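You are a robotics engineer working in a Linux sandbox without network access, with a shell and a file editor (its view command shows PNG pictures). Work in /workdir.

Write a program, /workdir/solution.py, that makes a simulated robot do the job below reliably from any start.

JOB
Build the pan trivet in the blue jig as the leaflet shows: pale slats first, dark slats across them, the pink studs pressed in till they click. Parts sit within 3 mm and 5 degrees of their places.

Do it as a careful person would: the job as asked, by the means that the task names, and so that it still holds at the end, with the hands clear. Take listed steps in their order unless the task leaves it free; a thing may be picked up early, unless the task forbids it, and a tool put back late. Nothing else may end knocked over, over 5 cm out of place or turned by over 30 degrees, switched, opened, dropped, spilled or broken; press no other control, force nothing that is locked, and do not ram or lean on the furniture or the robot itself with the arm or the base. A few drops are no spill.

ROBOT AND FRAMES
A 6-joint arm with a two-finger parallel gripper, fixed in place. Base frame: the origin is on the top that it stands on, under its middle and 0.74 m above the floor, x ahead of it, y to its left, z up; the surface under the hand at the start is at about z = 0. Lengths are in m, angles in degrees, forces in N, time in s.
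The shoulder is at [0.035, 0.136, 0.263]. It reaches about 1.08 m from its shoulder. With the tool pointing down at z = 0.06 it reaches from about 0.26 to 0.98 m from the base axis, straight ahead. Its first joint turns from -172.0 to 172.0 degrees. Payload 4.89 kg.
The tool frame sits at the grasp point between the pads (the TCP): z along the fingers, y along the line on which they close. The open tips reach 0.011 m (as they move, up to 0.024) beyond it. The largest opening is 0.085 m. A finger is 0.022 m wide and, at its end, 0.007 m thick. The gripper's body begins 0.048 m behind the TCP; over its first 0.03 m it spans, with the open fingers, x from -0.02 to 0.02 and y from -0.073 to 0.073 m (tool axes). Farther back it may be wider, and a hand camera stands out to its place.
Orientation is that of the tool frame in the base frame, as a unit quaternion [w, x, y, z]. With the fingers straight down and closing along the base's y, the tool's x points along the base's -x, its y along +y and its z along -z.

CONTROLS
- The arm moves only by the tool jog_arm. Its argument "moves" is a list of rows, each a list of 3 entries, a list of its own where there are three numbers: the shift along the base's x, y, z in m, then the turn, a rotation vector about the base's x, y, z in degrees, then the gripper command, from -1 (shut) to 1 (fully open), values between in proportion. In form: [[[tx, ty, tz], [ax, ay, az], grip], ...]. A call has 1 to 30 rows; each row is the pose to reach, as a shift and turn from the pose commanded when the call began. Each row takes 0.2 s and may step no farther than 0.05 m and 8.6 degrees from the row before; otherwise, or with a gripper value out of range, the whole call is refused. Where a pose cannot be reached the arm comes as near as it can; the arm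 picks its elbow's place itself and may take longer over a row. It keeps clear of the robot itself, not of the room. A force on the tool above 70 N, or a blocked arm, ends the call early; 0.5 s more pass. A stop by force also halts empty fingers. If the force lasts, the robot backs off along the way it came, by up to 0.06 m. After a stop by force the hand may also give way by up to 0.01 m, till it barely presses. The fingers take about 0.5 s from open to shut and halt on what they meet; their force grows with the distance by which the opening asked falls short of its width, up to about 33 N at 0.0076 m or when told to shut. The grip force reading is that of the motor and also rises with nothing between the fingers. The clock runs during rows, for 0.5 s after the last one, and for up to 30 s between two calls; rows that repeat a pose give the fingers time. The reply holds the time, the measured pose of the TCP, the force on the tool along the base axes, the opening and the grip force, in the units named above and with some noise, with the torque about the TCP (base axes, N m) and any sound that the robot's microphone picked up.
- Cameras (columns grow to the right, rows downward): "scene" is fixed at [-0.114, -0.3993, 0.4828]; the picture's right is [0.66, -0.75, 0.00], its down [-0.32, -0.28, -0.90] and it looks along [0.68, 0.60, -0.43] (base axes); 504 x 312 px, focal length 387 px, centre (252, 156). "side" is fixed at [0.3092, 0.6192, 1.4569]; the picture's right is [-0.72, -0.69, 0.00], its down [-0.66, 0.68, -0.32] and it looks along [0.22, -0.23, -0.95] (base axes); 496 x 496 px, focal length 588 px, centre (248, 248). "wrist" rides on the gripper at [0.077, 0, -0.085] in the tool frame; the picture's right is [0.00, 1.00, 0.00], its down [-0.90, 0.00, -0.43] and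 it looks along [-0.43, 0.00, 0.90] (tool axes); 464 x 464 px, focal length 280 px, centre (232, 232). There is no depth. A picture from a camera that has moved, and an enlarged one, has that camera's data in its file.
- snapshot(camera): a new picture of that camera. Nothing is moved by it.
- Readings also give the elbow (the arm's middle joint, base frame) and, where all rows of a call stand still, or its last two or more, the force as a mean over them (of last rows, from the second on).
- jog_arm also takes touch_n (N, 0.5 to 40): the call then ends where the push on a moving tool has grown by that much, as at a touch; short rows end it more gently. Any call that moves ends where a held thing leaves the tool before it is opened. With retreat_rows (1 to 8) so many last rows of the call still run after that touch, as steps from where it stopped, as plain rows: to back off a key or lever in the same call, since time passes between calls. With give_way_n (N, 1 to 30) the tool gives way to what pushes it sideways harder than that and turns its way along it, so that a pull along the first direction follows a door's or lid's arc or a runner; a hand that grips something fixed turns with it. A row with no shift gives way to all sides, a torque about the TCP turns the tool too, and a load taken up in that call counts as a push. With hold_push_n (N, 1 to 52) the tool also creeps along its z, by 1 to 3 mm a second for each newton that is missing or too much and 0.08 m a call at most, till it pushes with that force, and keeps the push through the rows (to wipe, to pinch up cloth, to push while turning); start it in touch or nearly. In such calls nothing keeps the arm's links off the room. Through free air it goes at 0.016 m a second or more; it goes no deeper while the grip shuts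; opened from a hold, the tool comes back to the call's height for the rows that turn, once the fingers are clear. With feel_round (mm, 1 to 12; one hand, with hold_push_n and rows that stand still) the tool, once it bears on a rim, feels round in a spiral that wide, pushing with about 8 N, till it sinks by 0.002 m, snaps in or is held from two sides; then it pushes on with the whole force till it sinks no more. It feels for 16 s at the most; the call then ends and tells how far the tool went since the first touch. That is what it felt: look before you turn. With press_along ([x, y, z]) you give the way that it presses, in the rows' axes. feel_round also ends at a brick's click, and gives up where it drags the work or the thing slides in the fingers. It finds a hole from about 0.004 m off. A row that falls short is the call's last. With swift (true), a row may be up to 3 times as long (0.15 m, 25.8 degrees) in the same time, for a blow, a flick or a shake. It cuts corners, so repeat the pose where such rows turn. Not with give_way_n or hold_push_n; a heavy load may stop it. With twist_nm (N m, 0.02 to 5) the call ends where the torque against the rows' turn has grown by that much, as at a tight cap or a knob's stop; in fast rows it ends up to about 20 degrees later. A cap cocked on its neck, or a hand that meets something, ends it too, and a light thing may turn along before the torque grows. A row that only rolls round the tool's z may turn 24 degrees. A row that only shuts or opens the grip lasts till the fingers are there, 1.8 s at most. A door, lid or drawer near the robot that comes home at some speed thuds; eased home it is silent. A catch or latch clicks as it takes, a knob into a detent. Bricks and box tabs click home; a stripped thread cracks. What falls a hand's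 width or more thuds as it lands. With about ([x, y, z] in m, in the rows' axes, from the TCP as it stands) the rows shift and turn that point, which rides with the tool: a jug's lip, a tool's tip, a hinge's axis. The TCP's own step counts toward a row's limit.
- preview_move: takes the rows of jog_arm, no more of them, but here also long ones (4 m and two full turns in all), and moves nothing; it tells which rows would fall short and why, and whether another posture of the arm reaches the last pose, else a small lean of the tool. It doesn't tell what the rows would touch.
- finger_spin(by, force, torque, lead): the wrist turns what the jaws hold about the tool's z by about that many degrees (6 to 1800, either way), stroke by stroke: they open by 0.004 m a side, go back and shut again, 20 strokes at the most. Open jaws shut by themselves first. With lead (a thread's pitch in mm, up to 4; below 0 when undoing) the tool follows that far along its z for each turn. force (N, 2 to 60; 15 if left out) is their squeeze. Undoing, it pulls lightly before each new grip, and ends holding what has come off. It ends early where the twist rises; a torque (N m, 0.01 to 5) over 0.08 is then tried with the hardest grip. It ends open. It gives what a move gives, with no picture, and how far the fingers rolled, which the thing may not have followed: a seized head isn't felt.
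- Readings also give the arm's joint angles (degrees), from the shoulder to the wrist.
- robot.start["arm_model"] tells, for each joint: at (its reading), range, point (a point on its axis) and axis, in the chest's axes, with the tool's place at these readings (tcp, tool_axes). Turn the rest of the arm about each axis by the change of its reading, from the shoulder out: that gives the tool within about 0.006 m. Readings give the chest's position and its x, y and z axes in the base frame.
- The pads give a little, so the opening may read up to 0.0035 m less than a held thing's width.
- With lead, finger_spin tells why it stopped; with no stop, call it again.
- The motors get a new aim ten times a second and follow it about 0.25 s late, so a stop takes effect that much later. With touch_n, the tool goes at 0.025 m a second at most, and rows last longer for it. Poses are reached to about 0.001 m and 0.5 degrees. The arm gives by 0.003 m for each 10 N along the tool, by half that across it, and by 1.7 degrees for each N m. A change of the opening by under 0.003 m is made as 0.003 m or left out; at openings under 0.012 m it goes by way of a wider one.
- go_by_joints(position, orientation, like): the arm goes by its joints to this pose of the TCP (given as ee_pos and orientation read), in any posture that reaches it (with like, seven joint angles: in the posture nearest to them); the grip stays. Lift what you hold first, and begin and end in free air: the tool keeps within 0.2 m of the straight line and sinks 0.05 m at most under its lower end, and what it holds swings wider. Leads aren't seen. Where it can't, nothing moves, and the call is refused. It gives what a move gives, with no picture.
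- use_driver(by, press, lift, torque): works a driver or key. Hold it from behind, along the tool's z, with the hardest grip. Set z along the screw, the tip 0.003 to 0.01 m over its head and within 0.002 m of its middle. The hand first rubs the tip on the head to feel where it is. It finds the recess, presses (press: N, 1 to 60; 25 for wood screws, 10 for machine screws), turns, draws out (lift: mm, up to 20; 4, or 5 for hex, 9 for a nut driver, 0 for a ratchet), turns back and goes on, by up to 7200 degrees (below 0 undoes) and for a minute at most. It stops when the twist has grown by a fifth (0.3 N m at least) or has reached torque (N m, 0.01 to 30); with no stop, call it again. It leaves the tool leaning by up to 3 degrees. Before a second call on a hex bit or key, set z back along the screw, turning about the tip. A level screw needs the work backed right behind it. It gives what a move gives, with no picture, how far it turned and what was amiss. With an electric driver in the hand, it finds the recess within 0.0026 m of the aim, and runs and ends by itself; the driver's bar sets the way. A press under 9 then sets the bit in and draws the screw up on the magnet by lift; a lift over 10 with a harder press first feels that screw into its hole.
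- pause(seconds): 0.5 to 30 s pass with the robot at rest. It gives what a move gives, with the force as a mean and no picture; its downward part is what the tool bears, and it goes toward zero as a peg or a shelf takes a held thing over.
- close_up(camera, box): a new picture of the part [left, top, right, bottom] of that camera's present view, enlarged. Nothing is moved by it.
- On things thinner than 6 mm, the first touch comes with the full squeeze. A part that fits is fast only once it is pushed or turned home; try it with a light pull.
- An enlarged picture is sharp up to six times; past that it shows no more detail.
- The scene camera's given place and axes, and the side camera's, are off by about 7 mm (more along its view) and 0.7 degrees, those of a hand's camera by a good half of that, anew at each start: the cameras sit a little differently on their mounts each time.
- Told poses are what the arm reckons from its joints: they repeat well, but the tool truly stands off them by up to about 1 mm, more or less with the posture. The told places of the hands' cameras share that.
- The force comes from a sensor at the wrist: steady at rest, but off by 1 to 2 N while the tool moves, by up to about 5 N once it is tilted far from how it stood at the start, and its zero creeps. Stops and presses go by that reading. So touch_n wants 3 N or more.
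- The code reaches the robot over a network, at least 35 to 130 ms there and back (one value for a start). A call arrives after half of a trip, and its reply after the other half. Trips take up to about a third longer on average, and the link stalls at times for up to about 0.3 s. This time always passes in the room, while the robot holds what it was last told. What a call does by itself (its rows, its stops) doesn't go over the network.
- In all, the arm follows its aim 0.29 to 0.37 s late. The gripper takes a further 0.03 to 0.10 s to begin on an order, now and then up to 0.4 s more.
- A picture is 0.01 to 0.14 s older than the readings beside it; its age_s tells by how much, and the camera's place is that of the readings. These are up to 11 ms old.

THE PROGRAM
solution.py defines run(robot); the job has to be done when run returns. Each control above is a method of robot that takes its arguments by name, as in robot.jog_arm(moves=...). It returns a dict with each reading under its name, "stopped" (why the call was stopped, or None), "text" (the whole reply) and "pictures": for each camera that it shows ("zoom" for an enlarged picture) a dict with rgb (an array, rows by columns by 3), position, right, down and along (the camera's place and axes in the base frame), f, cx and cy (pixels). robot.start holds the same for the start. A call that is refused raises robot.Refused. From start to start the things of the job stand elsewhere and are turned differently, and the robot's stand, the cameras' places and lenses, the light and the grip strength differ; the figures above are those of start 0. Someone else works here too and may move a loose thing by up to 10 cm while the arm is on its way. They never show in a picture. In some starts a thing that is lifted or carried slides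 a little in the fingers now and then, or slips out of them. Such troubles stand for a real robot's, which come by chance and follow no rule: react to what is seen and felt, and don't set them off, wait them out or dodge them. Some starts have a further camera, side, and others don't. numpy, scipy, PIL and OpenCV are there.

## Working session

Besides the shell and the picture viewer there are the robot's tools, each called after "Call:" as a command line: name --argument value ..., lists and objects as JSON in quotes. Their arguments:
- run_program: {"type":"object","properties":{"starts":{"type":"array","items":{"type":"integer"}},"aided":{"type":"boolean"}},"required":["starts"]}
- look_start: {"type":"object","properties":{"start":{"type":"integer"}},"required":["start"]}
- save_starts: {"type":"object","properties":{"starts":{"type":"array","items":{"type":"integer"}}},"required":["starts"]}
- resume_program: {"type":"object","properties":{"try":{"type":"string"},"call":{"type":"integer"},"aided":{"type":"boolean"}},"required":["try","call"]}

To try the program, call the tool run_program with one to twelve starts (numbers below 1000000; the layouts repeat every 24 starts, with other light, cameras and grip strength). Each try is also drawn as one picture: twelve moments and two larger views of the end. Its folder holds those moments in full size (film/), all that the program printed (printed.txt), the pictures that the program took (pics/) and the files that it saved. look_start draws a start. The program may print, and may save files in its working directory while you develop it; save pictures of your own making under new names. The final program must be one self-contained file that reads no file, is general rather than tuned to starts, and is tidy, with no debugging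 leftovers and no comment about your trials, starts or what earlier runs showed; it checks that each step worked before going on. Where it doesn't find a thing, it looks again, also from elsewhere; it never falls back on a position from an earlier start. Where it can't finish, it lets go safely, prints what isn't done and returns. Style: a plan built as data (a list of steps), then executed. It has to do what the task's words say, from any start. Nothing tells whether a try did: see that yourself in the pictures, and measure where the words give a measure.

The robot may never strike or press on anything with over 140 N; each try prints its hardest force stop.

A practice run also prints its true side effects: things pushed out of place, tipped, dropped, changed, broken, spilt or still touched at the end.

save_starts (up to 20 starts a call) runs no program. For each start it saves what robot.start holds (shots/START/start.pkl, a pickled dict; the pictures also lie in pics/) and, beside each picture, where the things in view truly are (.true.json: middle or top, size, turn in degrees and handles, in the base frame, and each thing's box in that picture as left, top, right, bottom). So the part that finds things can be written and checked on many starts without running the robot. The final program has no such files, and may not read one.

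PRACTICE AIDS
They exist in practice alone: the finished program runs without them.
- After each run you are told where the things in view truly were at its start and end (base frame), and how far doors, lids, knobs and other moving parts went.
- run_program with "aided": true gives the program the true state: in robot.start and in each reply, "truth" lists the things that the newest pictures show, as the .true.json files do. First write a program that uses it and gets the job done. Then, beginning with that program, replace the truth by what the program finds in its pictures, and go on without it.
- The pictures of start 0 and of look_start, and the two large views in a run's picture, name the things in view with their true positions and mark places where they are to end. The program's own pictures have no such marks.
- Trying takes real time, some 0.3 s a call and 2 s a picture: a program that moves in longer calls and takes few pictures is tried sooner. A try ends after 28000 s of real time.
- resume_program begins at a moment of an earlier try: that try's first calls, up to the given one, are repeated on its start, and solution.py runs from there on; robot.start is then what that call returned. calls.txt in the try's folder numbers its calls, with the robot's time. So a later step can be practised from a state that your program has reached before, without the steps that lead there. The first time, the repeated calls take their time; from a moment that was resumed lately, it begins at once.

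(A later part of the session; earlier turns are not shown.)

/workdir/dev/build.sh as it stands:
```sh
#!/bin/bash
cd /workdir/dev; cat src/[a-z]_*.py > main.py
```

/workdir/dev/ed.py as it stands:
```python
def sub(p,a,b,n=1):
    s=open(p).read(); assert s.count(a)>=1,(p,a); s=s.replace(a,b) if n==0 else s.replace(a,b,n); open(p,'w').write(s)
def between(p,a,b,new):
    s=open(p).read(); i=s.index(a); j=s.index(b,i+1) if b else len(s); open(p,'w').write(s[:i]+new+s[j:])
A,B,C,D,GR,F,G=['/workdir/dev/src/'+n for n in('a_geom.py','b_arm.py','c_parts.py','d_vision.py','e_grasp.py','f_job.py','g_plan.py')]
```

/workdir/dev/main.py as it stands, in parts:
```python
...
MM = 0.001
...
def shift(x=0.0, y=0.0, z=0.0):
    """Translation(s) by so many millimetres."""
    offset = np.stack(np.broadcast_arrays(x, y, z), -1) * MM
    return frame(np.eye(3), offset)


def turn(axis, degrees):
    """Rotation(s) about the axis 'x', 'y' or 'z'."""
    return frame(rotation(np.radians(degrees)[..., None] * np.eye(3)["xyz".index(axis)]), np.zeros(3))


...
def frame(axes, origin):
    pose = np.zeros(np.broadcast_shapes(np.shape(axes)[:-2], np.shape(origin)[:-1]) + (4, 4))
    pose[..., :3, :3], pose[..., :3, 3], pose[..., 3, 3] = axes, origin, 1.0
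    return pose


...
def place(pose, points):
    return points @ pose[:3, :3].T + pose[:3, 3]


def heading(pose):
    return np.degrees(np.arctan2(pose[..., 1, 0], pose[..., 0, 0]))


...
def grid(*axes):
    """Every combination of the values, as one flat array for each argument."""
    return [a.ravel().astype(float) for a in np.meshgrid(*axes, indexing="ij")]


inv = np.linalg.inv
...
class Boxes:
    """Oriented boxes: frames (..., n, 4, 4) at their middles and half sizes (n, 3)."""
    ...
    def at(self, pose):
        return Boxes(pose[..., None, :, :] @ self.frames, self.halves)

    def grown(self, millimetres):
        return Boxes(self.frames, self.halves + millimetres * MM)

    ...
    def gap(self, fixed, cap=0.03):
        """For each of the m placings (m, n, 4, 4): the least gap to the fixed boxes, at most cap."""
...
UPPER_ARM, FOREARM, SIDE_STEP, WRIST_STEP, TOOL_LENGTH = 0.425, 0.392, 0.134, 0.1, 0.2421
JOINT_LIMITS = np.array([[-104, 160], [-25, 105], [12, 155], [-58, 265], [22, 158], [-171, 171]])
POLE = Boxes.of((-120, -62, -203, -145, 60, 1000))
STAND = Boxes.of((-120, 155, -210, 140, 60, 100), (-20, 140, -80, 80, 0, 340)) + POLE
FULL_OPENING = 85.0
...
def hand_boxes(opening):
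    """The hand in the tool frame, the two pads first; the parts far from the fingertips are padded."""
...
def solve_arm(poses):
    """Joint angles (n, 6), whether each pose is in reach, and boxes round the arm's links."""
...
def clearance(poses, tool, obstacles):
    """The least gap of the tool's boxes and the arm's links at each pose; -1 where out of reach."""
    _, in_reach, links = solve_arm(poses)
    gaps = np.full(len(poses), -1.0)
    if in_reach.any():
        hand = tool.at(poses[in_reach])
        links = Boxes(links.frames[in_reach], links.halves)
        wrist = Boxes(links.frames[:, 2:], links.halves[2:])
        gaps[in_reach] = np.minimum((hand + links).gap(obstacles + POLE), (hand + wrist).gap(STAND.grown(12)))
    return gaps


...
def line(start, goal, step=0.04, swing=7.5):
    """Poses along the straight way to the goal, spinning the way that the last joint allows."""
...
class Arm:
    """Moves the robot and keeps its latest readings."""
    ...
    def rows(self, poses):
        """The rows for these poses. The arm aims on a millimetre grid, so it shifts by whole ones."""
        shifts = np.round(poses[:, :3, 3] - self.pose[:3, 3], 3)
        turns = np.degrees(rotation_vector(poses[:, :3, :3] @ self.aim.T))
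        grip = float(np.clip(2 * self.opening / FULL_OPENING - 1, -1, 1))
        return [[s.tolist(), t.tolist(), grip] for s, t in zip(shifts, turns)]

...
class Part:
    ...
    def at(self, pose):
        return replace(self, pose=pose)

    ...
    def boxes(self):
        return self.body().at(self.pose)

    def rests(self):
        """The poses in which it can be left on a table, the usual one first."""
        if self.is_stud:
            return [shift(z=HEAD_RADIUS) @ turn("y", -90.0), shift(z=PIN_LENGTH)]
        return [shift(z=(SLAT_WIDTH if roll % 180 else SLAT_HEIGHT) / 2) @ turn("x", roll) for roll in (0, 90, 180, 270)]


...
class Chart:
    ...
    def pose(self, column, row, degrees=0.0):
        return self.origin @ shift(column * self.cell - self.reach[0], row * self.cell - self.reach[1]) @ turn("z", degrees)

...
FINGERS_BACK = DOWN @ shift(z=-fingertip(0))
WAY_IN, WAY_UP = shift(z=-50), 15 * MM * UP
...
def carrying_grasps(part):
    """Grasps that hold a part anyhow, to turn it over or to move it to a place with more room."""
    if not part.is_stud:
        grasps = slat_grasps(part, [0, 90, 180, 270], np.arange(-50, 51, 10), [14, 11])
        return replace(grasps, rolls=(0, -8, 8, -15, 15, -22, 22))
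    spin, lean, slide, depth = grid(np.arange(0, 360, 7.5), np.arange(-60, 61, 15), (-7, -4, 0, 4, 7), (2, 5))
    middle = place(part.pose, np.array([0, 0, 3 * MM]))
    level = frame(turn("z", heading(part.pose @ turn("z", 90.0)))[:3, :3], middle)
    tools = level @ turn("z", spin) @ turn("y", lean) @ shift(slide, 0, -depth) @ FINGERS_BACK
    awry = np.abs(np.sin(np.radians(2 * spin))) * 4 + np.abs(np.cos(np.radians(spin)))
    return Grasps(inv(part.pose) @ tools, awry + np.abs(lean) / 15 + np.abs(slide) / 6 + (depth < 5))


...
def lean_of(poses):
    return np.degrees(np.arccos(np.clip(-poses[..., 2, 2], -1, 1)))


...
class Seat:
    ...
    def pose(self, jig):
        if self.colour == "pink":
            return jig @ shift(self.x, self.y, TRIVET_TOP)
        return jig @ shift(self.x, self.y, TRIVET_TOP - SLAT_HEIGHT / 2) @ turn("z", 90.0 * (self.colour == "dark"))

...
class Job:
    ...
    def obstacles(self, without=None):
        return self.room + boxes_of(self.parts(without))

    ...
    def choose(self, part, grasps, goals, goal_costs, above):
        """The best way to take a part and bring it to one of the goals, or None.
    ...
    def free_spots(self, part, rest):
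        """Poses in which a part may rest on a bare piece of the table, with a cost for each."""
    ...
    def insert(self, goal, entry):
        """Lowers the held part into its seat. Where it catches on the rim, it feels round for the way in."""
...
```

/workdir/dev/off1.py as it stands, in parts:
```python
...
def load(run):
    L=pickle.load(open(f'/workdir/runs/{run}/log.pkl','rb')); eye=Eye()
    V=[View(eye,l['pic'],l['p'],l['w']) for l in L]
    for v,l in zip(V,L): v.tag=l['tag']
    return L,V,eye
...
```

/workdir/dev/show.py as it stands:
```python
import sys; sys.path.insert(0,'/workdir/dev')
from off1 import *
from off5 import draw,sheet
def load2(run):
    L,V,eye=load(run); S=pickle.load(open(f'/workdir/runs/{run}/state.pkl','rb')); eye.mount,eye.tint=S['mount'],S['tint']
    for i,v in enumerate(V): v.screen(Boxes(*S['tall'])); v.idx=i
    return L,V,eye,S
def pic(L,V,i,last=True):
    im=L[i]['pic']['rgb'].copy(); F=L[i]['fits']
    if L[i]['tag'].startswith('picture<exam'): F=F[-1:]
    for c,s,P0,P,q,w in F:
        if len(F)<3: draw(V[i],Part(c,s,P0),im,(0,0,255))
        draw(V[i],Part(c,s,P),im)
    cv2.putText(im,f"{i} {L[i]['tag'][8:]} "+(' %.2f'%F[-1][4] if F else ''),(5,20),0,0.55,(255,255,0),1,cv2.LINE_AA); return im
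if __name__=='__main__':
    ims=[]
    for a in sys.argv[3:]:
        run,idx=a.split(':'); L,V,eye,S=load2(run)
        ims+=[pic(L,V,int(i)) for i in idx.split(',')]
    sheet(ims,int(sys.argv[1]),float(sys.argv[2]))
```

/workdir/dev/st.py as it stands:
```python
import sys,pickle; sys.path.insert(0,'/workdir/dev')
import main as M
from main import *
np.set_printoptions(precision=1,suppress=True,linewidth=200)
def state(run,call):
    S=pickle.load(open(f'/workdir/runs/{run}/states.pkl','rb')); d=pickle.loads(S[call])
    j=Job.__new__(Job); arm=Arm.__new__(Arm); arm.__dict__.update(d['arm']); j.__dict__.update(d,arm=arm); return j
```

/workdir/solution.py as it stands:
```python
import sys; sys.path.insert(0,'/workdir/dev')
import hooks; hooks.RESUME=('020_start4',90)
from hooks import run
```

```bash
cd /workdir && head -32 runs/021_start4/trace.txt | cut -c1-200; tail -32 runs/021_start4/trace.txt | cut -c1-200
```

```text
STEP find the loose parts t180 real113 call 90
    parts [0, 1, 2, 3, 4] pa130(-383,29,11)1 da130(346,25,11)1 da210(409,-40,11)1 da130(153,87,11)1 da210(236,58,11)1 da210(284,71,11)1 pa130(-180,22,11)0 pi0(-111,162,7)0 pi0(141,-156,7)0 pi0(-284,-1
STEP lay the short pale slat at (0, 80) t199 real133 call 101
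    examined 6 ('pale', 130) [-182.7   21.4    8.3  -75.3  -59.    58.9] z [ 0. -1. -0.] True True
    choose None pale [-182.7   21.4    8.3]
    choose pale open 30 lean 30/60 camup 0.5 tip [20.  -2.5  0. ] t0.1
    track 7 take<restage<fetch pale 130 d [ 0.2 -0.  -0.3 -0.  -0.1  0. ] q0.90 at [-182.4   21.5    8.3]
    choose pale open 30 lean 30/60 camup 0.5 tip [20.  -2.5  0. ] t0.1
    t222 take<restage<fetch err [ 0.6 -0.4  0.5] F [-0.3 -2.5 -0.3] w30.4  
    t223 grip<take<restage err [0.  0.1 0.1] F [-0.1 -2.4 -0.4] w22.0  
    track 8 look_in_hand<put_down<restage pale 130 d [ 0.  -0.3 -0.2  0.   0.   0.1] q1.00 at [-200.3   59.7  105.3]
    t236 put_down<restage<fetch err [-0.4 -0.2  3.2] F [-1.2 -2.7 -1. ] w22.0 stopped in row 13: the force on the tool changed by as much as was ask 
    t237 grip<let_go<put_down err [0. 0. 0.] F [-1.3 -2.7 -1.7] w30.7  
    choose None pale [-199.9   59.6   65.1]
    choose pale open 30 lean 40/50 camup -0.6 tip [-20.    0.    5.4] t0.2
    track 9 take<restage<fetch pale 130 d [0.  0.2 0.4 0.1 0.  0. ] q0.98 at [-199.6   59.9   65.1]
    choose pale open 30 lean 40/50 camup -0.6 tip [20.   0.   5.4] t0.2
    track 10 take<restage<fetch pale 130 d [ 0.  -0.1 -0.2 -0.3 -0.   0.1] q0.97 at [-199.8   59.7   65.1]
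    choose pale open 30 lean 40/50 camup -0.6 tip [20.   0.   5.4] t0.2
    t250 take<restage<fetch err [0.3 0.3 0.3] F [-0.3 -3.1 -0.5] w30.7  
    t251 grip<take<restage err [ 0.1 -0.1  0.1] F [ 0.  -3.1 -0.2] w16.1  
    t263 put_down<restage<fetch err [-0.5  0.2  3.4] F [ 1.1 -0.8  1. ] w16.1 stopped in row 12: the force on the tool changed by as much as was ask 
    t264 grip<let_go<put_down err [0. 0. 0.] F [ 1.2 -0.8  0.5] w25.1  
    examined 12 ('pale', 130) [-240.7   59.7   11.3    0.4   -1.5  179.5] z [ 0. -0.  1.] True True
    choose pale open 30 lean 1/0 camup 0.0 tip [20.  0. -3.] t0.0
    track 13 take<fetch<lay_slat pale 130 d [-0.1  0.   0.   0.2  0.1  0.1] q0.91 at [-240.6   59.7   11.3]
    choose pale open 30 lean 1/0 camup 0.0 tip [20.  0. -3.] t0.0
    t280 take<fetch<lay_slat err [-0.2 -0.4  0.8] F [ 0.3 -0.2  0.3] w30.4  
    t282 grip<take<fetch err [-0.1  0.1  0. ] F [0.3 0.2 1.7] w16.1  
    track 14 look_in_hand<insert<lay_slat pale 130 d [-0.  -0.   0.  -0.4 -0.4  0. ] q0.97 at [ 0.6 79.9 59.7]
    t291 insert<lay_slat<carry_out err [ 0.4 -0.2  2.4] F [-0.3  0.5  7.6] w16.1  
    t293 grip<let_go<lay_slat err [-0.1  0.2  0. ] F [ 0.4 -0.4  0.4] w24.8  
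    examined 68 ('pink', 0) [-282.1 -121.4    7.4   29.   -86.5   29. ] z [ 1. -0.  0.] True True
    choose None pink [-282.1 -121.4    7.4]
    choose None pink [-282.1 -121.4    7.4]
TROUBLE no part for it can be taken call 422
STEP find the loose parts t821 real632 call 422
    parts [69, 70, 71, 72, 73] pi0(-285,-123,7)0
STEP press in the stud at (-40, -60) t842 real645 call 434
    track 74 settle_stud<examine_stud<fetch pink 0 d [-0.1 -0.  -0.  -0.1  0.2  0. ] q0.95 at [-282.1 -121.4    7.5]
    examined 74 ('pink', 0) [-282.1 -121.4    7.5   29.   -86.4   29.1] z [ 1. -0.  0.] True True
    choose None pink [-282.1 -121.4    7.5]
    choose None pink [-282.1 -121.4    7.5]
TROUBLE no part for it can be taken call 436
STEP find the loose parts t847 real648 call 436
    parts [75, 76, 77, 78, 79] pi0(-285,-123,7)0
STEP press in the stud at (-40, -60) t868 real660 call 448
    track 80 settle_stud<examine_stud<fetch pink 0 d [-0.1 -0.  -0.  -0.   0.1 -0. ] q1.00 at [-282.1 -121.3    7.4]
    examined 80 ('pink', 0) [-282.1 -121.3    7.4   29.   -86.5   29. ] z [ 1. -0.  0.] True True
    choose None pink [-282.1 -121.3    7.4]
    choose None pink [-282.1 -121.3    7.4]
TROUBLE no part for it can be taken call 450
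STEP find the loose parts t873 real663 call 450
    parts [81, 82, 83, 84, 85] pi0(-284,-123,7)0
STEP press in the stud at (-40, -60) t894 real676 call 462
    track 86 settle_stud<examine_stud<fetch pink 0 d [-0.1 -0.  -0.  -0.1  0.1 -0. ] q0.96 at [-282.  -121.5    7.5]
    examined 86 ('pink', 0) [-282.  -121.5    7.5   29.   -86.5   29. ] z [ 1. -0.  0.] True True
    choose None pink [-282.  -121.5    7.5]
    choose None pink [-282.  -121.5    7.5]
TROUBLE no part for it can be taken call 464
STEP find the loose parts t898 real679 call 464
    parts [87, 88, 89, 90, 91] pi0(-285,-123,7)0
STEP check the trivet t919 real693 call 476
END t928 real699 mount [-2.5 -2.2 -6.1  0.2 -0.5 -0. ]
```

View /workdir/runs/021_start4/film.png

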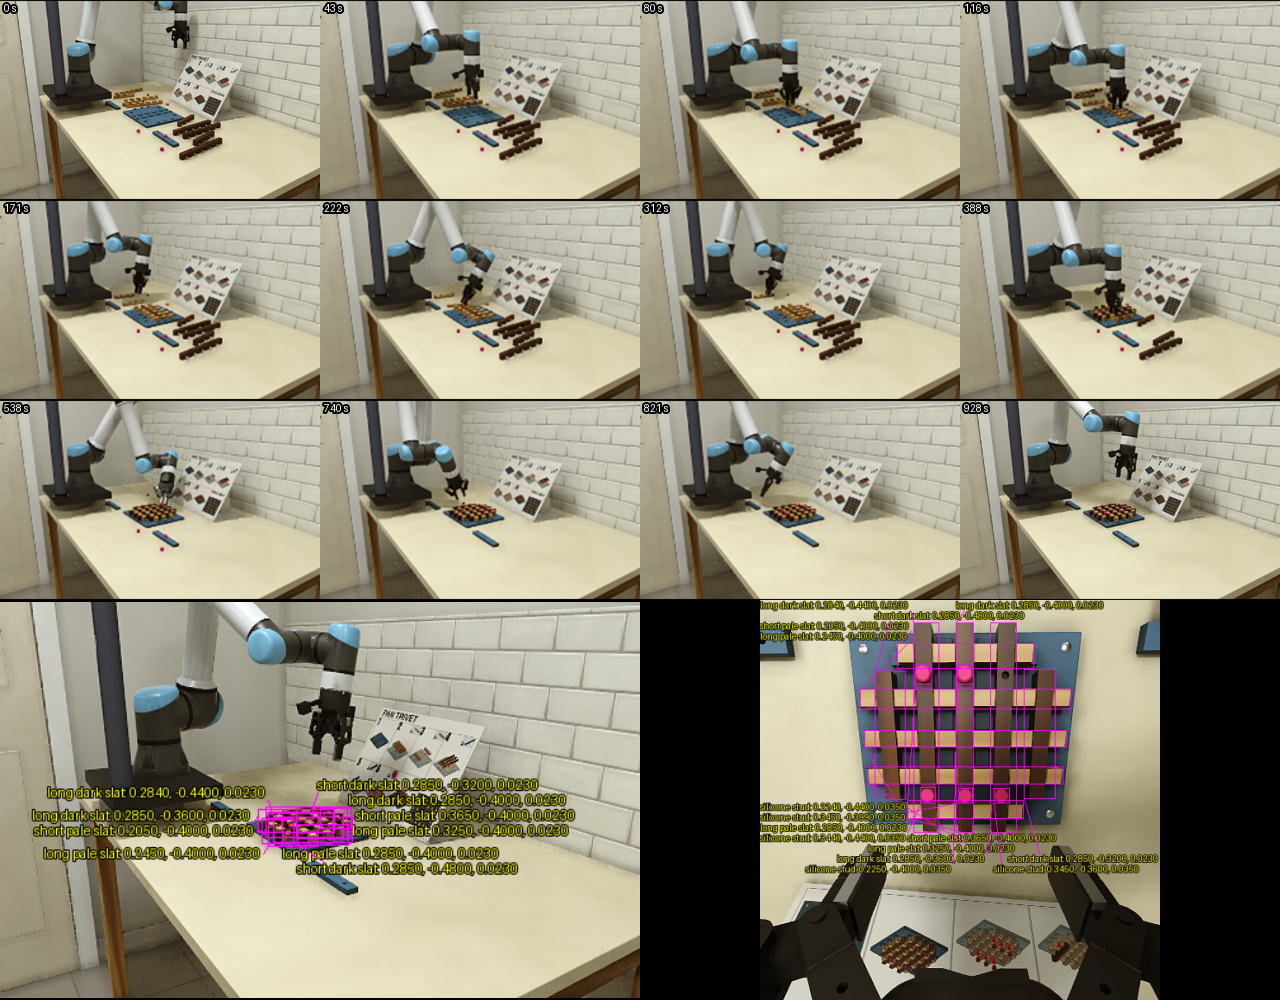

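```bash
cd /workdir && python3 dev/show.py 2 1.0 021_start4:81,86 && cat > /tmp/b.py <<'EOF'
import sys; sys.path.insert(0,'/workdir/dev')
from st import *
j=state('021_start4',462); S=pickle.load(open('/workdir/runs/021_start4/log.pkl','rb'))
p=j.loose[0]; p.pose=S[86]['fits'][-1][3]; p.sure=True
np.set_printoptions(precision=3)
print(p.pose); print(j.room.frames[-5:,:3,3],j.room.halves[-5:], heading(j.room.frames[-5:]))
g=carrying_grasps(p); tools=p.pose@g.poses; others=j.obstacles(p)
a=hand_boxes(15).at(tools).gap(others)>0.6*MM; print(len(tools),a.sum())
for o in (30,23):
    b=a&(hand_boxes(o).at(tools).gap(p.boxes())>2*MM); c=b&(hand_boxes(o).at(tools).gap(others)>.6*MM); d=c&solve_arm(tools)[1]
    st=hand_boxes(o).at(tools).gap(STAND)
    print(o,b.sum(),c.sum(),d.sum(),np.sort(st[d])[::-1][:10]*1000, np.sort(clearance(tools[d],hand_boxes(o),others))[::-1][:10]*1000)
    st2=np.where(c,st,-1); i=np.argsort(-st2)[:5]; print(tools[i,:3,2],tools[i,:3,1],solve_arm(tools[i])[0],st2[i])
EOF
python3 /tmp/b.py
```

```text
[[ 0.001  0.797 -0.603  0.163]
 [-0.001  0.603  0.797 -0.118]
 [ 1.    -0.     0.002  0.007]
 [ 0.     0.     0.     1.   ]]
[[ 0.602 -0.429  0.116]
 [ 0.606 -0.429  0.067]
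 [ 0.67  -0.435  0.132]
 [ 0.183 -0.138  0.006]
 [ 0.184 -0.66   0.006]] [[0.218 0.043 0.157]
 [0.218 0.041 0.076]
 [0.218 0.041 0.141]
 [0.074 0.013 0.006]
 [0.074 0.013 0.006]] [-95.048 -95.048 -95.048 -89.558 -90.036]
4320 88
30 88 52 0 [] []
[[-0.5    0.003 -0.866]
 [-0.5    0.003 -0.866]
 [-0.5    0.003 -0.866]
 [-0.5    0.003 -0.866]
 [-0.259  0.002 -0.966]] [[ 0.007  1.    -0.   ]
 [-0.007 -1.     0.   ]
 [ 0.007  1.    -0.   ]
 [-0.007 -1.     0.   ]
 [ 0.007  1.    -0.   ]] [[-58.819  21.358 163.595 168.138 115.216 -54.649]
 [-58.819  21.358 163.595 168.138 115.216 125.351]
 [-59.159  22.805 163.852 169.995 115.314 -55.009]
 [-59.159  22.805 163.852 169.995 115.314 124.991]
 [-76.559  35.19  174.451 205.977 104.556 -75.709]] [ 0.004  0.004  0.004  0.004 -0.005]
23 0 0 0 [] []
[[ 0.691  0.523 -0.5  ]
 [ 0.691  0.523 -0.5  ]
 [ 0.691  0.523 -0.5  ]
 [ 0.691  0.523 -0.5  ]
 [ 0.691  0.523 -0.5  ]] [[-0.603  0.797 -0.   ]
 [-0.603  0.797 -0.   ]
 [-0.603  0.797 -0.   ]
 [-0.603  0.797 -0.   ]
 [-0.603  0.797 -0.   ]] [[-138.149   36.263  153.837  130.185   85.901 -177.629]
 [-138.095   36.856  154.136  131.078   85.855 -177.602]
 [-138.118   35.552  154.125  129.763   85.875 -177.614]
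 [-138.064   36.146  154.428  130.662   85.828 -177.586]
 [-138.076   34.586  154.504  129.177   85.839 -177.593]] [-1. -1. -1. -1. -1.]
```

View /workdir/dev/a.png

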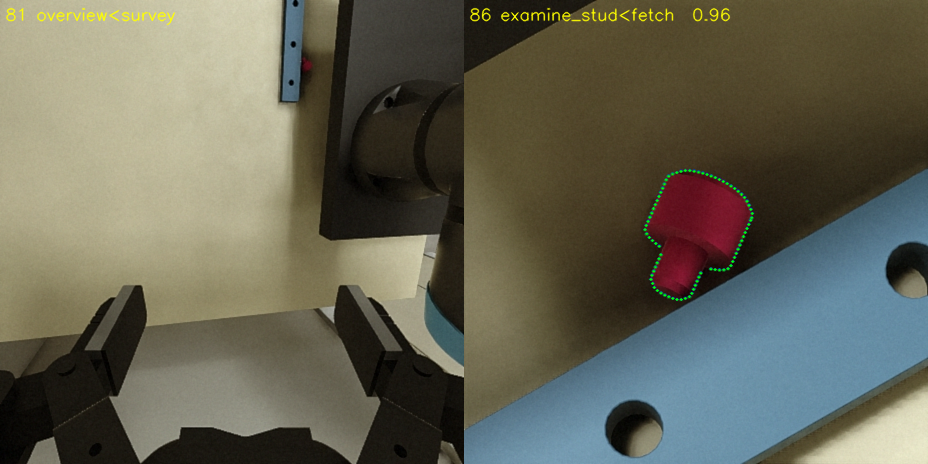

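```bash
cd /workdir && cat > /tmp/e.py <<'EOF'
import sys; sys.path.insert(0,'/workdir/dev')
from ed import *
sub(GR,'''    spin, lean, slide, depth = grid(np.arange(0, 360, 7.5), np.arange(-60, 61, 15), (-7, -4, 0, 4, 7), (2, 5))
''','''    leans = np.outer((-1, 1), (15, 30, 36, 42, 48, 54, 60))
    spin, lean, slide, depth = grid(np.arange(0, 360, 7.5), np.append(leans, 0), np.arange(-9, 10, 1.5), (2, 5))
''')
sub(GR,'np.abs(slide) / 6','(slide / 5) ** 2')
EOF
python3 /tmp/e.py; dev/build.sh; cat >> /tmp/b.py <<'EOF'
import time
spots,costs=j.free_spots(p,p.rests()[0]); t=time.time()
k=j.choose(p,g,spots[:60],costs[:60],2); print(time.time()-t, k and (k.tool,k.opening,place(inv(k.tool),place(p.pose,np.array([0,0,.003])))*1000,solve_arm(k.tool[None])[0]))
EOF
python3 /tmp/b.py | tail -32
```

```text
 [0.074 0.013 0.006]
 [0.074 0.013 0.006]] [-95.048 -95.048 -95.048 -89.558 -90.036]
18720 316
30 316 210 4 [13.048 13.048 11.774 11.774] [-11.293 -11.293 -13.725 -13.725]
[[-0.743  0.005 -0.669]
 [-0.743  0.005 -0.669]
 [-0.743  0.005 -0.669]
 [-0.743  0.005 -0.669]
 [-0.669  0.004 -0.743]] [[-0.007 -1.     0.   ]
 [ 0.007  1.    -0.   ]
 [-0.007 -1.     0.   ]
 [ 0.007  1.    -0.   ]
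 [-0.007 -1.     0.   ]] [[-47.115  26.623 151.431 140.776 122.761 144.592]
 [-47.115  26.623 151.431 140.776 122.761 -35.408]
 [-47.446  27.241 151.773 141.905 122.961 144.278]
 [-47.446  27.241 151.773 141.905 122.961 -35.722]
 [-50.282  23.885 155.545 149.316 120.785 138.572]] [0.013 0.013 0.012 0.012 0.011]
23 0 0 0 [] []
[[ 0.206  0.156 -0.966]
 [ 0.206  0.156 -0.966]
 [ 0.206  0.156 -0.966]
 [ 0.206  0.156 -0.966]
 [ 0.206  0.156 -0.966]] [[-0.603  0.797 -0.   ]
 [-0.603  0.797 -0.   ]
 [-0.603  0.797 -0.   ]
 [-0.603  0.797 -0.   ]
 [-0.603  0.797 -0.   ]] [[-129.878    4.792  180.     170.16    86.661 -167.424]
 [-129.776    3.974  180.     169.348   86.635 -167.325]
 [-129.687    2.26   180.     167.639   86.613 -167.239]
 [-129.582    1.095  180.     166.48    86.586 -167.137]
 [-129.49    -0.169  180.     165.221   86.563 -167.048]] [-1. -1. -1. -1. -1.]
0.7064738273620605 None
```

```bash
cd /workdir && cat > /tmp/b.py <<'EOF'
import sys; sys.path.insert(0,'/workdir/dev')
from st import *
j=state('021_start4',462); S=pickle.load(open('/workdir/runs/021_start4/log.pkl','rb'))
p=j.loose[0]; p.pose=S[86]['fits'][-1][3]; p.sure=True
np.set_printoptions(precision=1)
g=carrying_grasps(p); tools=p.pose@g.poses; others=j.obstacles(p)
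a=hand_boxes(15).at(tools).gap(others)>0.6*MM
o=30
b=a&(hand_boxes(o).at(tools).gap(p.boxes())>2*MM); c=b&(hand_boxes(o).at(tools).gap(others)>.6*MM)
idx=[i for i in np.nonzero(c)[0] if tools[i,0,2]<-0.3]
for i in idx:
    T=tools[i:i+1]; q,ok,links=solve_arm(T)
    G=[[Boxes(links.frames[:,k:k+1],links.halves[k:k+1]).gap(Boxes(STAND.frames[m:m+1],STAND.halves[m:m+1]),0.1)[0]*1000 for m in range(3)] for k in (2,3)]
    if T[0,1,1]>0: print('lean %.0f'%lean_of(T[0]),T[0,:3,1]*100,place(inv(T[0]),place(p.pose,np.array([0,0,.003])))*1000,q[0],np.array(G).ravel(),links.gap(others)*1000,hand_boxes(o).at(T).gap(STAND)*1000,hand_boxes(15).at(T).gap(others)*1000)
EOF
python3 /tmp/b.py; grep -n "preview" -r dev/*.py | head
```

```text
lean 30 [13.7 99.1 -0. ] [-9.   0.  21.7] [-61.6  19.1 162.5 162.7 113.8 -49.7] [ 99.6 -59.5 100.   68.9  31.1 100. ] [30.] [-0.9] [2.3]
lean 30 [13.7 99.1 -0. ] [-9.   0.  18.7] [-61.9  20.4 162.8 164.4 113.9 -50. ] [ 96.9 -61.  100.   65.9  29.8 100. ] [30.] [-0.9] [2.1]
lean 36 [13.7 99.1 -0. ] [-9.  -0.  21.7] [-57.1  20.6 158.2 153.4 116.4 -43.1] [ 91.4 -35.1 100.   74.9  50.6 100. ] [30.] [3.5] [1.5]
lean 36 [13.7 99.1 -0. ] [-9.  -0.  18.7] [-57.4  21.5 158.5 154.8 116.5 -43.4] [ 88.9 -36.9 100.   71.9  48.9 100. ] [30.] [3.5] [1.5]
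lean 30 [  0.7 100.   -0. ] [-9.  -0.  21.7] [-59.2  21.1 163.9 168.3 115.3 -55.1] [ 97.7 -68.7 100.   71.5  25.4 100. ] [30.] [2.3] [3.9]
lean 30 [  0.7 100.   -0. ] [-9.   0.  18.7] [-59.6  22.6 164.1 170.2 115.4 -55.4] [ 94.9 -70.1 100.   68.5  24.1 100. ] [30.] [2.3] [2.1]
lean 30 [  0.7 100.   -0. ] [-7.5 -0.  21.7] [-58.9  21.3 163.7 168.2 115.2 -54.8] [ 97.  -67.5 100.   71.5  26.5 100. ] [30.] [3.8] [2.4]
lean 30 [  0.7 100.   -0. ] [-7.5 -0.  18.7] [-59.3  22.7 163.9 170.1 115.3 -55.1] [ 94.3 -68.9 100.   68.5  25.2 100. ] [30.] [3.8] [1.3]
lean 30 [  0.7 100.   -0. ] [-6.   0.  21.7] [-58.6  21.5 163.5 168.  115.2 -54.4] [ 96.4 -66.2 100.   71.5  27.7 100. ] [30.] [5.3] [0.9]
lean 36 [  0.7 100.   -0. ] [-9.   0.  21.7] [-54.2  21.9 159.7 158.4 118.3 -47.9] [ 89.3 -45.4 100.   77.3  44.9 100. ] [30.] [6.6] [3.]
lean 36 [  0.7 100.   -0. ] [-9.   0.  18.7] [-54.6  23.  160.  159.9 118.5 -48.3] [ 86.7 -47.2 100.   74.3  43.3 100. ] [30.] [6.6] [2.2]
lean 36 [  0.7 100.   -0. ] [-7.5 -0.  21.7] [-54.   22.2 159.5 158.3 118.2 -47.7] [ 88.6 -44.2 100.   77.3  46.1 100. ] [30.] [8.1] [1.5]
lean 36 [  0.7 100.   -0. ] [-7.5  0.  18.7] [-54.3  23.2 159.8 159.9 118.4 -48. ] [ 86.  -45.9 100.   74.3  44.4 100. ] [30.] [8.1] [1.3]
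lean 42 [  0.7 100.   -0. ] [-9.  -0.  21.7] [-50.3  23.9 155.5 149.3 120.8 -41.4] [ 79.4 -20.5 100.   83.9  64.9 100. ] [30.] [10.5] [2.]
lean 42 [  0.7 100.   -0. ] [-9.  -0.  18.7] [-50.6  24.7 155.9 150.6 121.  -41.8] [ 77.  -22.6 100.   80.9  62.9 100. ] [30.] [10.3] [2.]
lean 48 [  0.7 100.   -0. ] [-9.   0.  21.7] [-47.1  26.6 151.4 140.8 122.8 -35.4] [ 68.    5.7 100.   91.2  84.1 100. ] [30.] [13.] [1.]
lean 48 [  0.7 100.   -0. ] [-9.  -0.  18.7] [-47.4  27.2 151.8 141.9 123.  -35.7] [ 65.8   3.2 100.   88.2  81.9 100. ] [30.] [11.8] [1.]
lean 30 [-12.4  99.2  -0. ] [-9.   0.  21.7] [-57.1  23.9 165.4 175.3 116.8 -60.9] [ 95.5 -78.5 100.   68.4  21.  100. ] [30.] [-0.6] [2.7]
lean 30 [-12.4  99.2  -0. ] [-9.   0.  18.7] [-57.5  25.6 165.7 177.4 116.9 -61.3] [ 92.8 -79.9 100.   65.4  19.6 100. ] [30.] [-0.6] [2.1]
lean 36 [-12.4  99.2  -0. ] [-9.   0.  21.7] [-51.6  23.8 161.4 164.6 120.2 -53.1] [ 87.  -56.5 100.   74.1  38.2 100. ] [30.] [3.9] [1.8]
lean 36 [-12.4  99.2  -0. ] [-9.   0.  18.7] [-52.   25.1 161.7 166.3 120.3 -53.5] [ 84.4 -58.3 100.   71.1  36.6 100. ] [30.] [3.9] [1.8]
dev/hooks.py:98:        if n in('jog_arm','snapshot','close_up','pause','preview_move'):
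```

```bash
cd /workdir && cat > dev/exp4.py <<'EOF'
import sys; sys.path.insert(0,'/workdir/dev')
from st import *
def run(robot):
    arm=Arm(robot); arm.opening=30
    mid=np.array([0.1612,-0.1156,0.0075])
    for lean in (36,42,48,54,60):
      for flip in (0,180):
        T=frame(np.eye(3),mid)@turn('y',float(lean))@shift(-9,0,-2)@turn('z',float(flip))@FINGERS_BACK
        P=np.array([T@WAY_IN,T@shift(z=-25),T]); P=np.concatenate([line(arm.pose,P[0],0.1,30),P[1:]])
        r=robot.preview_move(moves=arm.rows(P)); print(lean,flip,T[:3,2],solve_arm(T[None])[0][0],len(P),r['text'][:230].replace('\n',' '))
EOF
printf "import sys; sys.path.insert(0,'/workdir/dev')\nfrom exp4 import run\n" > solution.py
```

```text
(no output)
```

Call:
run_program --starts '[4]'

```text
start 4: the program ran to its end; ended at 1 s after 10 calls; force stops 0; side effects: none; picture: runs/022_start4/film.png
truly, at the start (base frame, m): long pale slat middle [0.337, -0.226, 0.011], turned -9.0 degrees; short pale slat middle [0.295, -0.175, 0.011], turned 0.0 degrees; long pale slat middle [0.369, -0.132, 0.011], turned -6.0 degrees; long pale slat middle [0.384, 0.057, 0.011], turned -169.0 degrees; short pale slat middle [0.313, -0.017, 0.011], turned -4.0 degrees; short dark slat middle [0.372, -0.553, 0.011], turned 22.0 degrees; long dark slat middle [0.344, -0.636, 0.011], turned 5.0 degrees; long dark slat middle [0.356, -0.684, 0.011], turned 5.0 degrees; short dark slat middle [0.311, -0.746, 0.011], turned 16.0 degrees; long dark slat middle [0.245, -0.809, 0.011], turned 7.0 degrees; silicone stud middle [0.458, -0.056, 0.008], turned 43.0 degrees; silicone stud middle [0.446, -0.288, 0.008], turned 137.0 degrees; silicone stud middle [0.128, -0.543, 0.008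], turned -119.0 degrees; silicone stud middle [0.185, -0.66, 0.013], turned -90.0 degrees; silicone stud middle [0.123, -0.731, 0.008], turned 73.0 degrees; leaflet middle [0.592, -0.421, 0.133], turned -95.0 degrees
truly, at the end (base frame, m): long pale slat middle [0.337, -0.226, 0.011], turned -9.0 degrees; short pale slat middle [0.295, -0.175, 0.011], turned 0.0 degrees; long pale slat middle [0.369, -0.132, 0.011], turned -6.0 degrees; long pale slat middle [0.384, 0.057, 0.011], turned -169.0 degrees; short pale slat middle [0.313, -0.017, 0.011], turned -4.0 degrees; short dark slat middle [0.372, -0.553, 0.011], turned 22.0 degrees; long dark slat middle [0.344, -0.636, 0.011], turned 5.0 degrees; long dark slat middle [0.356, -0.684, 0.011], turned 5.0 degrees; short dark slat middle [0.311, -0.746, 0.011], turned 16.0 degrees; long dark slat middle [0.245, -0.809, 0.011], turned 7.0 degrees; silicone stud middle [0.458, -0.056, 0.008], turned 43.0 degrees; silicone stud middle [0.446, -0.288, 0.008], turned 137.0 degrees; silicone stud middle [0.128, -0.543, 0.008], turned -119.0 degrees; silicone stud middle [0.185, -0.66, 0.013], turned -90.0 degrees; silicone stud middle [0.123, -0.731, 0.008], turned 73.0 degrees; leaflet middle [0.592, -0.421, 0.133], turned -95.0 degrees
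36 0 [-0.6  0.  -0.8] [-54.1  21.9 159.7 158.6 118.4 -48.2] 7 every row is in reach
36 180 [-0.6  0.  -0.8] [-54.1  21.9 159.7 158.6 118.4 131.8] 10 would fall short: row 9 (row 9: the arm would meet the robot's body; short by 0.022 m and 328.0 degrees; no clear posture reaches the last pose from here; it does with the tool turned by [12.0, 0.0, -9.0] degrees about the base ax
42 0 [-0.7  0.  -0.7] [-50.1  23.9 155.6 149.5 120.9 -41.7] 7 every row is in reach
42 180 [-0.7  0.  -0.7] [-50.1  23.9 155.6 149.5 120.9 138.3] 10 would fall short: row 9 (row 9: the arm would meet the robot's body; short by 0.022 m and 310.0 degrees; another posture of the arm reaches the last pose)
48 0 [-0.7  0.  -0.7] [-47.   26.6 151.5 140.9 122.9 -35.6] 7 every row is in reach
48 180 [-0.7  0.  -0.7] [-47.   26.6 151.5 140.9 122.9 144.4] 10 would fall short: row 8 (row 8: the arm would meet the robot's body; short by 0.044 m and 253.0 degrees; another posture of the arm reaches the last pose)
54 0 [-0.8  0.  -0.6] [-44.4  29.9 147.4 132.8 124.5 -30. ] 7 every row is in reach
54 180 [-0.8  0.  -0.6] [-44.4  29.9 147.4 132.8 124.5 150. ] 10 would fall short: row 9 (row 9: the arm would meet the robot's body; short by 0.02 m and 287.0 degrees; another posture of the arm reaches the last pose)
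60 0 [-0.9  0.  -0.5] [-42.4  33.5 143.3 124.8 125.7 -24.6] 7 every row is in reach
60 180 [-0.9  0.  -0.5] [-42.4  33.5 143.3 124.8 125.7 155.4] 10 would fall short: row 8 (row 8: the arm would meet the robot's body; short by 0.042 m and 239.0 degrees; another posture of the arm reaches the last pose)
```

```bash
cd /workdir && cat > /tmp/e.py <<'EOF'
import sys; sys.path.insert(0,'/workdir/dev')
from ed import *
sub(GR,'''    leans = np.outer((-1, 1), (15, 30, 36, 42, 48, 54, 60))
    spin, lean, slide, depth = grid(np.arange(0, 360, 7.5), np.append(leans, 0), np.arange(-9, 10, 1.5), (2, 5))
''','''    spin, lean, slide, depth = grid(np.arange(0, 360, 7.5), np.arange(-60, 61, 7.5), np.arange(-10.5, 11, 1.5), (2, 5))
''')
sub(B,'(-20, 140, -80, 80, 0, 340)) + POLE','(-20, 140, -50, 50, 0, 340), (10, 110, -80, 80, 0, 340)) + POLE')
sub(B,'STAND.grown(12)','STAND.grown(8)')
sub(B,'[12, 155]','[12, 157]')
EOF
python3 /tmp/e.py; dev/build.sh; cat > /tmp/b.py <<'EOF'
import sys,time; sys.path.insert(0,'/workdir/dev')
from st import *
j=state('021_start4',462); S=pickle.load(open('/workdir/runs/021_start4/log.pkl','rb'))
p=j.loose[0]; P=S[86]['fits'][-1][3]; p.sure=True; j.failed=[]
for dx in (-1,-.5,0,.5,1):
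  p.pose=shift(dx)@P
  spots,costs=j.free_spots(p,p.rests()[0]); t=time.time()
  k=j.choose(p,carrying_grasps(p),spots[:60],costs[:60],2); print(dx,time.time()-t, k and (lean_of(k.tool),k.tool[:3,0],k.opening,place(inv(k.tool),place(p.pose,np.array([0,0,.003])))*1000,solve_arm(k.tool[None])[0]))
EOF
python3 /tmp/b.py; cat > solution.py <<'EOF'
import sys; sys.path.insert(0,'/workdir/dev')
import hooks; hooks.RESUME=('021_start4',RES)
from hooks import run
EOF
grep -a "STEP press in the stud at (-40, -60)" runs/021_start4/trace.txt; tail -5 runs/021_start4/calls.txt
```

```text
-1 1.4465351104736328 (np.float64(45.0), array([-0.7,  0. ,  0.7]), 30, array([-7.5,  0. , 21.7]), array([[-48.6,  25.5, 153.5, 145.3, 121.8, -38.4]]))
-0.5 0.8979849815368652 (np.float64(52.50000000000001), array([-0.6,  0. ,  0.8]), 30, array([-10.5,   0. ,  18.7]), array([[-45.7,  29.2, 149. , 135.7, 124.3, -31.6]]))
0 1.1690382957458496 (np.float64(52.50000000000001), array([-0.6,  0. ,  0.8]), 30, array([-10.5,   0. ,  18.7]), array([[-45.6,  29.2, 148.9, 135.6, 124.3, -31.5]]))
0.5 0.9169514179229736 (np.float64(52.50000000000001), array([-0.6,  0. ,  0.8]), 30, array([-10.5,   0. ,  18.7]), array([[-45.5,  29.2, 148.8, 135.4, 124.2, -31.5]]))
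1 1.1978235244750977 (np.float64(45.0), array([-0.7,  0. ,  0.7]), 30, array([-9. ,  0. , 21.7]), array([[-48.5,  25.2, 153.3, 144.7, 121.7, -38.2]]))
STEP press in the stud at (-40, -60) t776 real604 call 396
STEP press in the stud at (-40, -60) t792 real614 call 406
STEP press in the stud at (-40, -60) t817 real629 call 420
STEP press in the stud at (-40, -60) t842 real645 call 434
STEP press in the stud at (-40, -60) t868 real660 call 448
STEP press in the stud at (-40, -60) t894 real676 call 462
477 922.4 s jog_arm
478 922.5 s snapshot
479 926.3 s jog_arm
480 926.3 s snapshot
481 928.2 s jog_arm
```

```bash
cd /workdir && cat > /tmp/e.py <<'EOF'
import sys; sys.path.insert(0,'/workdir/dev')
from ed import *
sub(GR,'(slide / 5) ** 2','np.abs(slide) / 6 + (slide / 6) ** 4')
EOF
python3 /tmp/e.py; dev/build.sh; python3 /tmp/b.py; sed -i 's/RES)/396)/' solution.py
```

```text
-1 1.4847846031188965 (np.float64(45.0), array([-0.7,  0. ,  0.7]), 30, array([-7.5,  0. , 21.7]), array([[-48.6,  25.5, 153.5, 145.3, 121.8, -38.4]]))
-0.5 0.909146785736084 (np.float64(52.50000000000001), array([-0.6,  0. ,  0.8]), 30, array([-10.5,   0. ,  18.7]), array([[-45.7,  29.2, 149. , 135.7, 124.3, -31.6]]))
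0 1.1296107769012451 (np.float64(52.50000000000001), array([-0.6,  0. ,  0.8]), 30, array([-10.5,   0. ,  18.7]), array([[-45.6,  29.2, 148.9, 135.6, 124.3, -31.5]]))
0.5 0.9084775447845459 (np.float64(45.0), array([-0.7,  0. ,  0.7]), 30, array([-9. ,  0. , 21.7]), array([[-48.5,  25.2, 153.4, 144.9, 121.8, -38.3]]))
1 1.1198971271514893 (np.float64(45.0), array([-0.7,  0. ,  0.7]), 30, array([-9. ,  0. , 21.7]), array([[-48.5,  25.2, 153.3, 144.7, 121.7, -38.2]]))
```

Call:
resume_program --try "021_start4" --call 396

```text
start 4: the program ran to its end; ended at 2308 s after 692 calls; force stops 1, the hardest at 104 N; side effects: none; picture: runs/023_start4/film.png
truly, at the start (base frame, m): long pale slat middle [0.337, -0.226, 0.011], turned -9.0 degrees; short pale slat middle [0.295, -0.175, 0.011], turned 0.0 degrees; long pale slat middle [0.369, -0.132, 0.011], turned -6.0 degrees; long pale slat middle [0.384, 0.057, 0.011], turned -169.0 degrees; short pale slat middle [0.313, -0.017, 0.011], turned -4.0 degrees; short dark slat middle [0.372, -0.553, 0.011], turned 22.0 degrees; long dark slat middle [0.344, -0.636, 0.011], turned 5.0 degrees; long dark slat middle [0.356, -0.684, 0.011], turned 5.0 degrees; short dark slat middle [0.311, -0.746, 0.011], turned 16.0 degrees; long dark slat middle [0.245, -0.809, 0.011], turned 7.0 degrees; silicone stud middle [0.458, -0.056, 0.008], turned 43.0 degrees; silicone stud middle [0.446, -0.288, 0.008], turned 137.0 degrees; silicone stud middle [0.128, -0.543, 0.008], turned -119.0 degrees; silicone stud middle [0.185, -0.66, 0.013], turned -90.0 degrees; silicone stud middle [0.123, -0.731, 0.008], turned 73.0 degrees; leaflet middle [0.592, -0.421, 0.133], turned -95.0 degrees
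truly, at the end (base frame, m): long pale slat middle [0.285, -0.4, 0.023], turned -90.0 degrees; short pale slat middle [0.365, -0.4, 0.023], turned 90.0 degrees; long pale slat middle [0.325, -0.4, 0.023], turned 90.0 degrees; long pale slat middle [0.245, -0.4, 0.023], turned -90.0 degrees; short pale slat middle [0.205, -0.4, 0.023], turned -90.0 degrees; short dark slat middle [0.375, -0.561, 0.011], turned 15.0 degrees; long dark slat middle [0.285, -0.4, 0.023], turned 0.0 degrees; long dark slat middle [0.285, -0.44, 0.023], turned 0.0 degrees; short dark slat middle [0.311, -0.746, 0.011], turned 16.0 degrees; long dark slat middle [0.344, -0.08, 0.011], turned 90.0 degrees; silicone stud middle [0.223, -0.361, 0.019], turned 145.0 degrees; silicone stud middle [0.223, -0.38, 0.026], turned -131.0 degrees; silicone stud middle [0.123, -0.731, 0.008], turned 73.0 degrees
press in the stud at (-40, -60): the stud does not stand in its hole
press in the stud at (-40, -60): the stud does not stand in its hole
press in the stud at (-40, -60): the stud does not stand in its hole
press in the stud at (-40, -60): no click was heard
press in the stud at (-40, -60): the stud does not stand in its hole
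press in the stud at (-40, -60): the part is not where it was
check the trivet: not in place: short pale slat at (0, 80), short pale slat at (0, -80), long dark slat at (0, 0), long dark slat at (40, 0), long dark slat at (-40, 0), short dark slat at (80, 0), short dark slat at (-80, 0), stud at (0, 60), stud at (40, 60), stud at (-40, 60), stud at (0, -60), stud at (40, -60)
lay the short pale slat at (0, 80): the part does not find its way into the seat
lay the short pale slat at (0, -80): the part slipped out of the fingers
lay the long dark slat at (-40, 0): the part does not find its way into the seat
lay the long dark slat at (-40, 0): the part does not find its way into the seat
lay the long dark slat at (-40, 0): the part does not find its way into the seat
lay the long dark slat at (-40, 0): the part does not find its way into the seat
lay the long dark slat at (-40, 0): no part for it is in sight
lay the long dark slat at (-40, 0): the part does not find its way into the seat
not done: lay the long dark slat at (-40, 0); lay the short dark slat at (80, 0); lay the short dark slat at (-80, 0); press in the stud at (0, 60); press in the stud at (40, 60); press in the stud at (-40, 60); press in the stud at (0, -60); press in the stud at (40, -60); press in the stud at (-40, -60); check the trivet
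```

```bash
cd /workdir; head -40 runs/023_start4/trace.txt | cut -c1-220; grep -an "above\|70 N\|blocked" runs/023_start4/trace.txt | cut -c1-260 | head; grep -n -i "force\|stop" runs/023_start4/calls.txt | head
```

```text
STEP find the loose parts t776 real340 call 396
    parts [0, 1, 2, 3, 4] pi0(141,-156,7)0 pi0(-343,173,7)0 pi0(-285,-123,7)0 pi0(332,-163,7)0 pi0(260,-100,17)0
STEP press in the stud at (-40, -60) t758 real353 call 407
    track 5 settle_stud<examine_stud<fetch pink 0 d [-0.1  0.   0.   0.1 -0.  -0. ] q1.00 at [ 144.  -157.4    7.5]
    examined 5 ('pink', 0) [ 144.  -157.4    7.5  -22.7  -87.9  -22.7] z [ 1. -0. -0.] True True
    choose pink open 30 lean 45/45 camup 0.7 tip [1.5 0.  4.3] t0.0
    track 6 take<fetch<press_in_stud pink 0 d [-0.2  0.  -0.1  0.   0.2  0. ] q1.00 at [ 144.1 -157.5    7.3]
    choose pink open 30 lean 45/45 camup 0.7 tip [1.5 0.  4.3] t0.0
    t774 take<fetch<press_in_stud err [-1.   0.3  0.3] F [-1.1 -1.4 -1.6] w30.1  
    t775 grip<take<fetch err [ 0.   0.  -0.1] F [-1.1 -1.5 -1.6] w14.3  
    track 7 look_in_hand<insert<press_in_stud pink 0 d [ 0.1 -0.6 -0.6  1.   0.4 -0. ] q1.00 at [-39.8 -60.6  55.7]
    t785 insert<press_in_stud<carry_out err [ 0.2  0.1 -0.2] F [1.9 0.5 0.6] w14.3  
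    t786 grip<let_go<press_in_stud err [ 0.   0.  -0.1] F [1.5 0.5 0.6] w22.9  
    track 8 press_in_stud<carry_out<run pink 0 d [ 0. -0.  0. -0.  0. -0.] q0.00 at [-40. -60.  35.]
TROUBLE the stud does not stand in its hole call 423
STEP find the loose parts t791 real377 call 423
    parts [9, 10, 11, 12, 13] pi0(332,-163,7)0 pi0(-343,173,7)0 pi0(-284,-122,7)0 pi0(260,-101,17)0 pi0(-57,-161,7)0
STEP press in the stud at (-40, -60) t812 real390 call 435
    track 14 settle_stud<examine_stud<fetch pink 0 d [-0.1 -0.  -0.   0.1 -0.   0. ] q0.99 at [ -59.4 -159.9    7.5]
    examined 14 ('pink', 0) [ -59.4 -159.9    7.5  119.2  -15.8  119.2] z [ 1.  0. -0.] True True
    choose pink open 30 lean 45/45 camup 0.7 tip [1.5 0.  4.3] t0.0
    track 15 take<fetch<press_in_stud pink 0 d [-0.2 -0.2  0.1 -0.1  0.1  0. ] q1.00 at [ -59.3 -159.8    7.3]
    choose pink open 30 lean 45/45 camup 0.7 tip [1.5 0.  4.3] t0.0
    t823 take<fetch<press_in_stud err [ 0.7  0.1 -0.4] F [ 1.2 -0.4  0.4] w30.1  
    t824 grip<take<fetch err [ 0.   0.  -0.1] F [ 1.2 -0.4  0.4] w14.3  
    track 16 look_in_hand<insert<press_in_stud pink 0 d [ 0.  -0.5 -0.1  0.4  0.3 -0. ] q1.00 at [-40.1 -58.6  55.3]
    t834 insert<press_in_stud<carry_out err [ 0.5 -0.4 -0.3] F [-0.9 -2.7 -1.3] w14.3  
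    t836 grip<let_go<press_in_stud err [0.  0.1 0. ] F [-1.1 -2.6 -1.3] w22.9  
    track 17 press_in_stud<carry_out<run pink 0 d [  0.1   3.2 -10.8  -3.6   0.5  -4.4] q0.96 at [-39.9 -56.8  24.2]
TROUBLE the stud does not stand in its hole call 451
STEP find the loose parts t841 real409 call 451
    parts [18, 19, 20, 21, 22] pi0(-41,-58,27)0 pi0(-285,-123,7)0 pi0(332,-163,7)0 pi0(-344,173,7)0 pi0(260,-101,17)0
STEP press in the stud at (-40, -60) t856 real418 call 462
    track 23 settle_stud<examine_stud<fetch pink 0 d [-0.1 -0.2  0.   0.  -0.  -0.5] q0.43 at [-40.  -59.2  18.1]
    track 23 settle_stud<examine_stud<fetch pink 0 d [ 0.2  0.2  0.7  0.1 -0.1  0.2] q0.94 at [-40.2 -58.5  18.8]
    examined 24 ('pink', 0) [-40.2 -58.5  18.8   0.2  -0.1 151. ] z [0. 0. 1.] True True
    choose None pink [-40.2 -58.5  18.8]
    choose None pink [-40.2 -58.5  18.8]
    track 25 settle_stud<examine_stud<fetch pink 0 d [ 0.2  0.1  0.   0.   0.  -0.3] q1.00 at [ 260.2 -100.3   12.1]
    track 25 settle_stud<examine_stud<fetch pink 0 d [-0.5 -0.1 -0.5 -0.   0.2  0.8] q0.93 at [ 260.2 -100.4   11.6]
```

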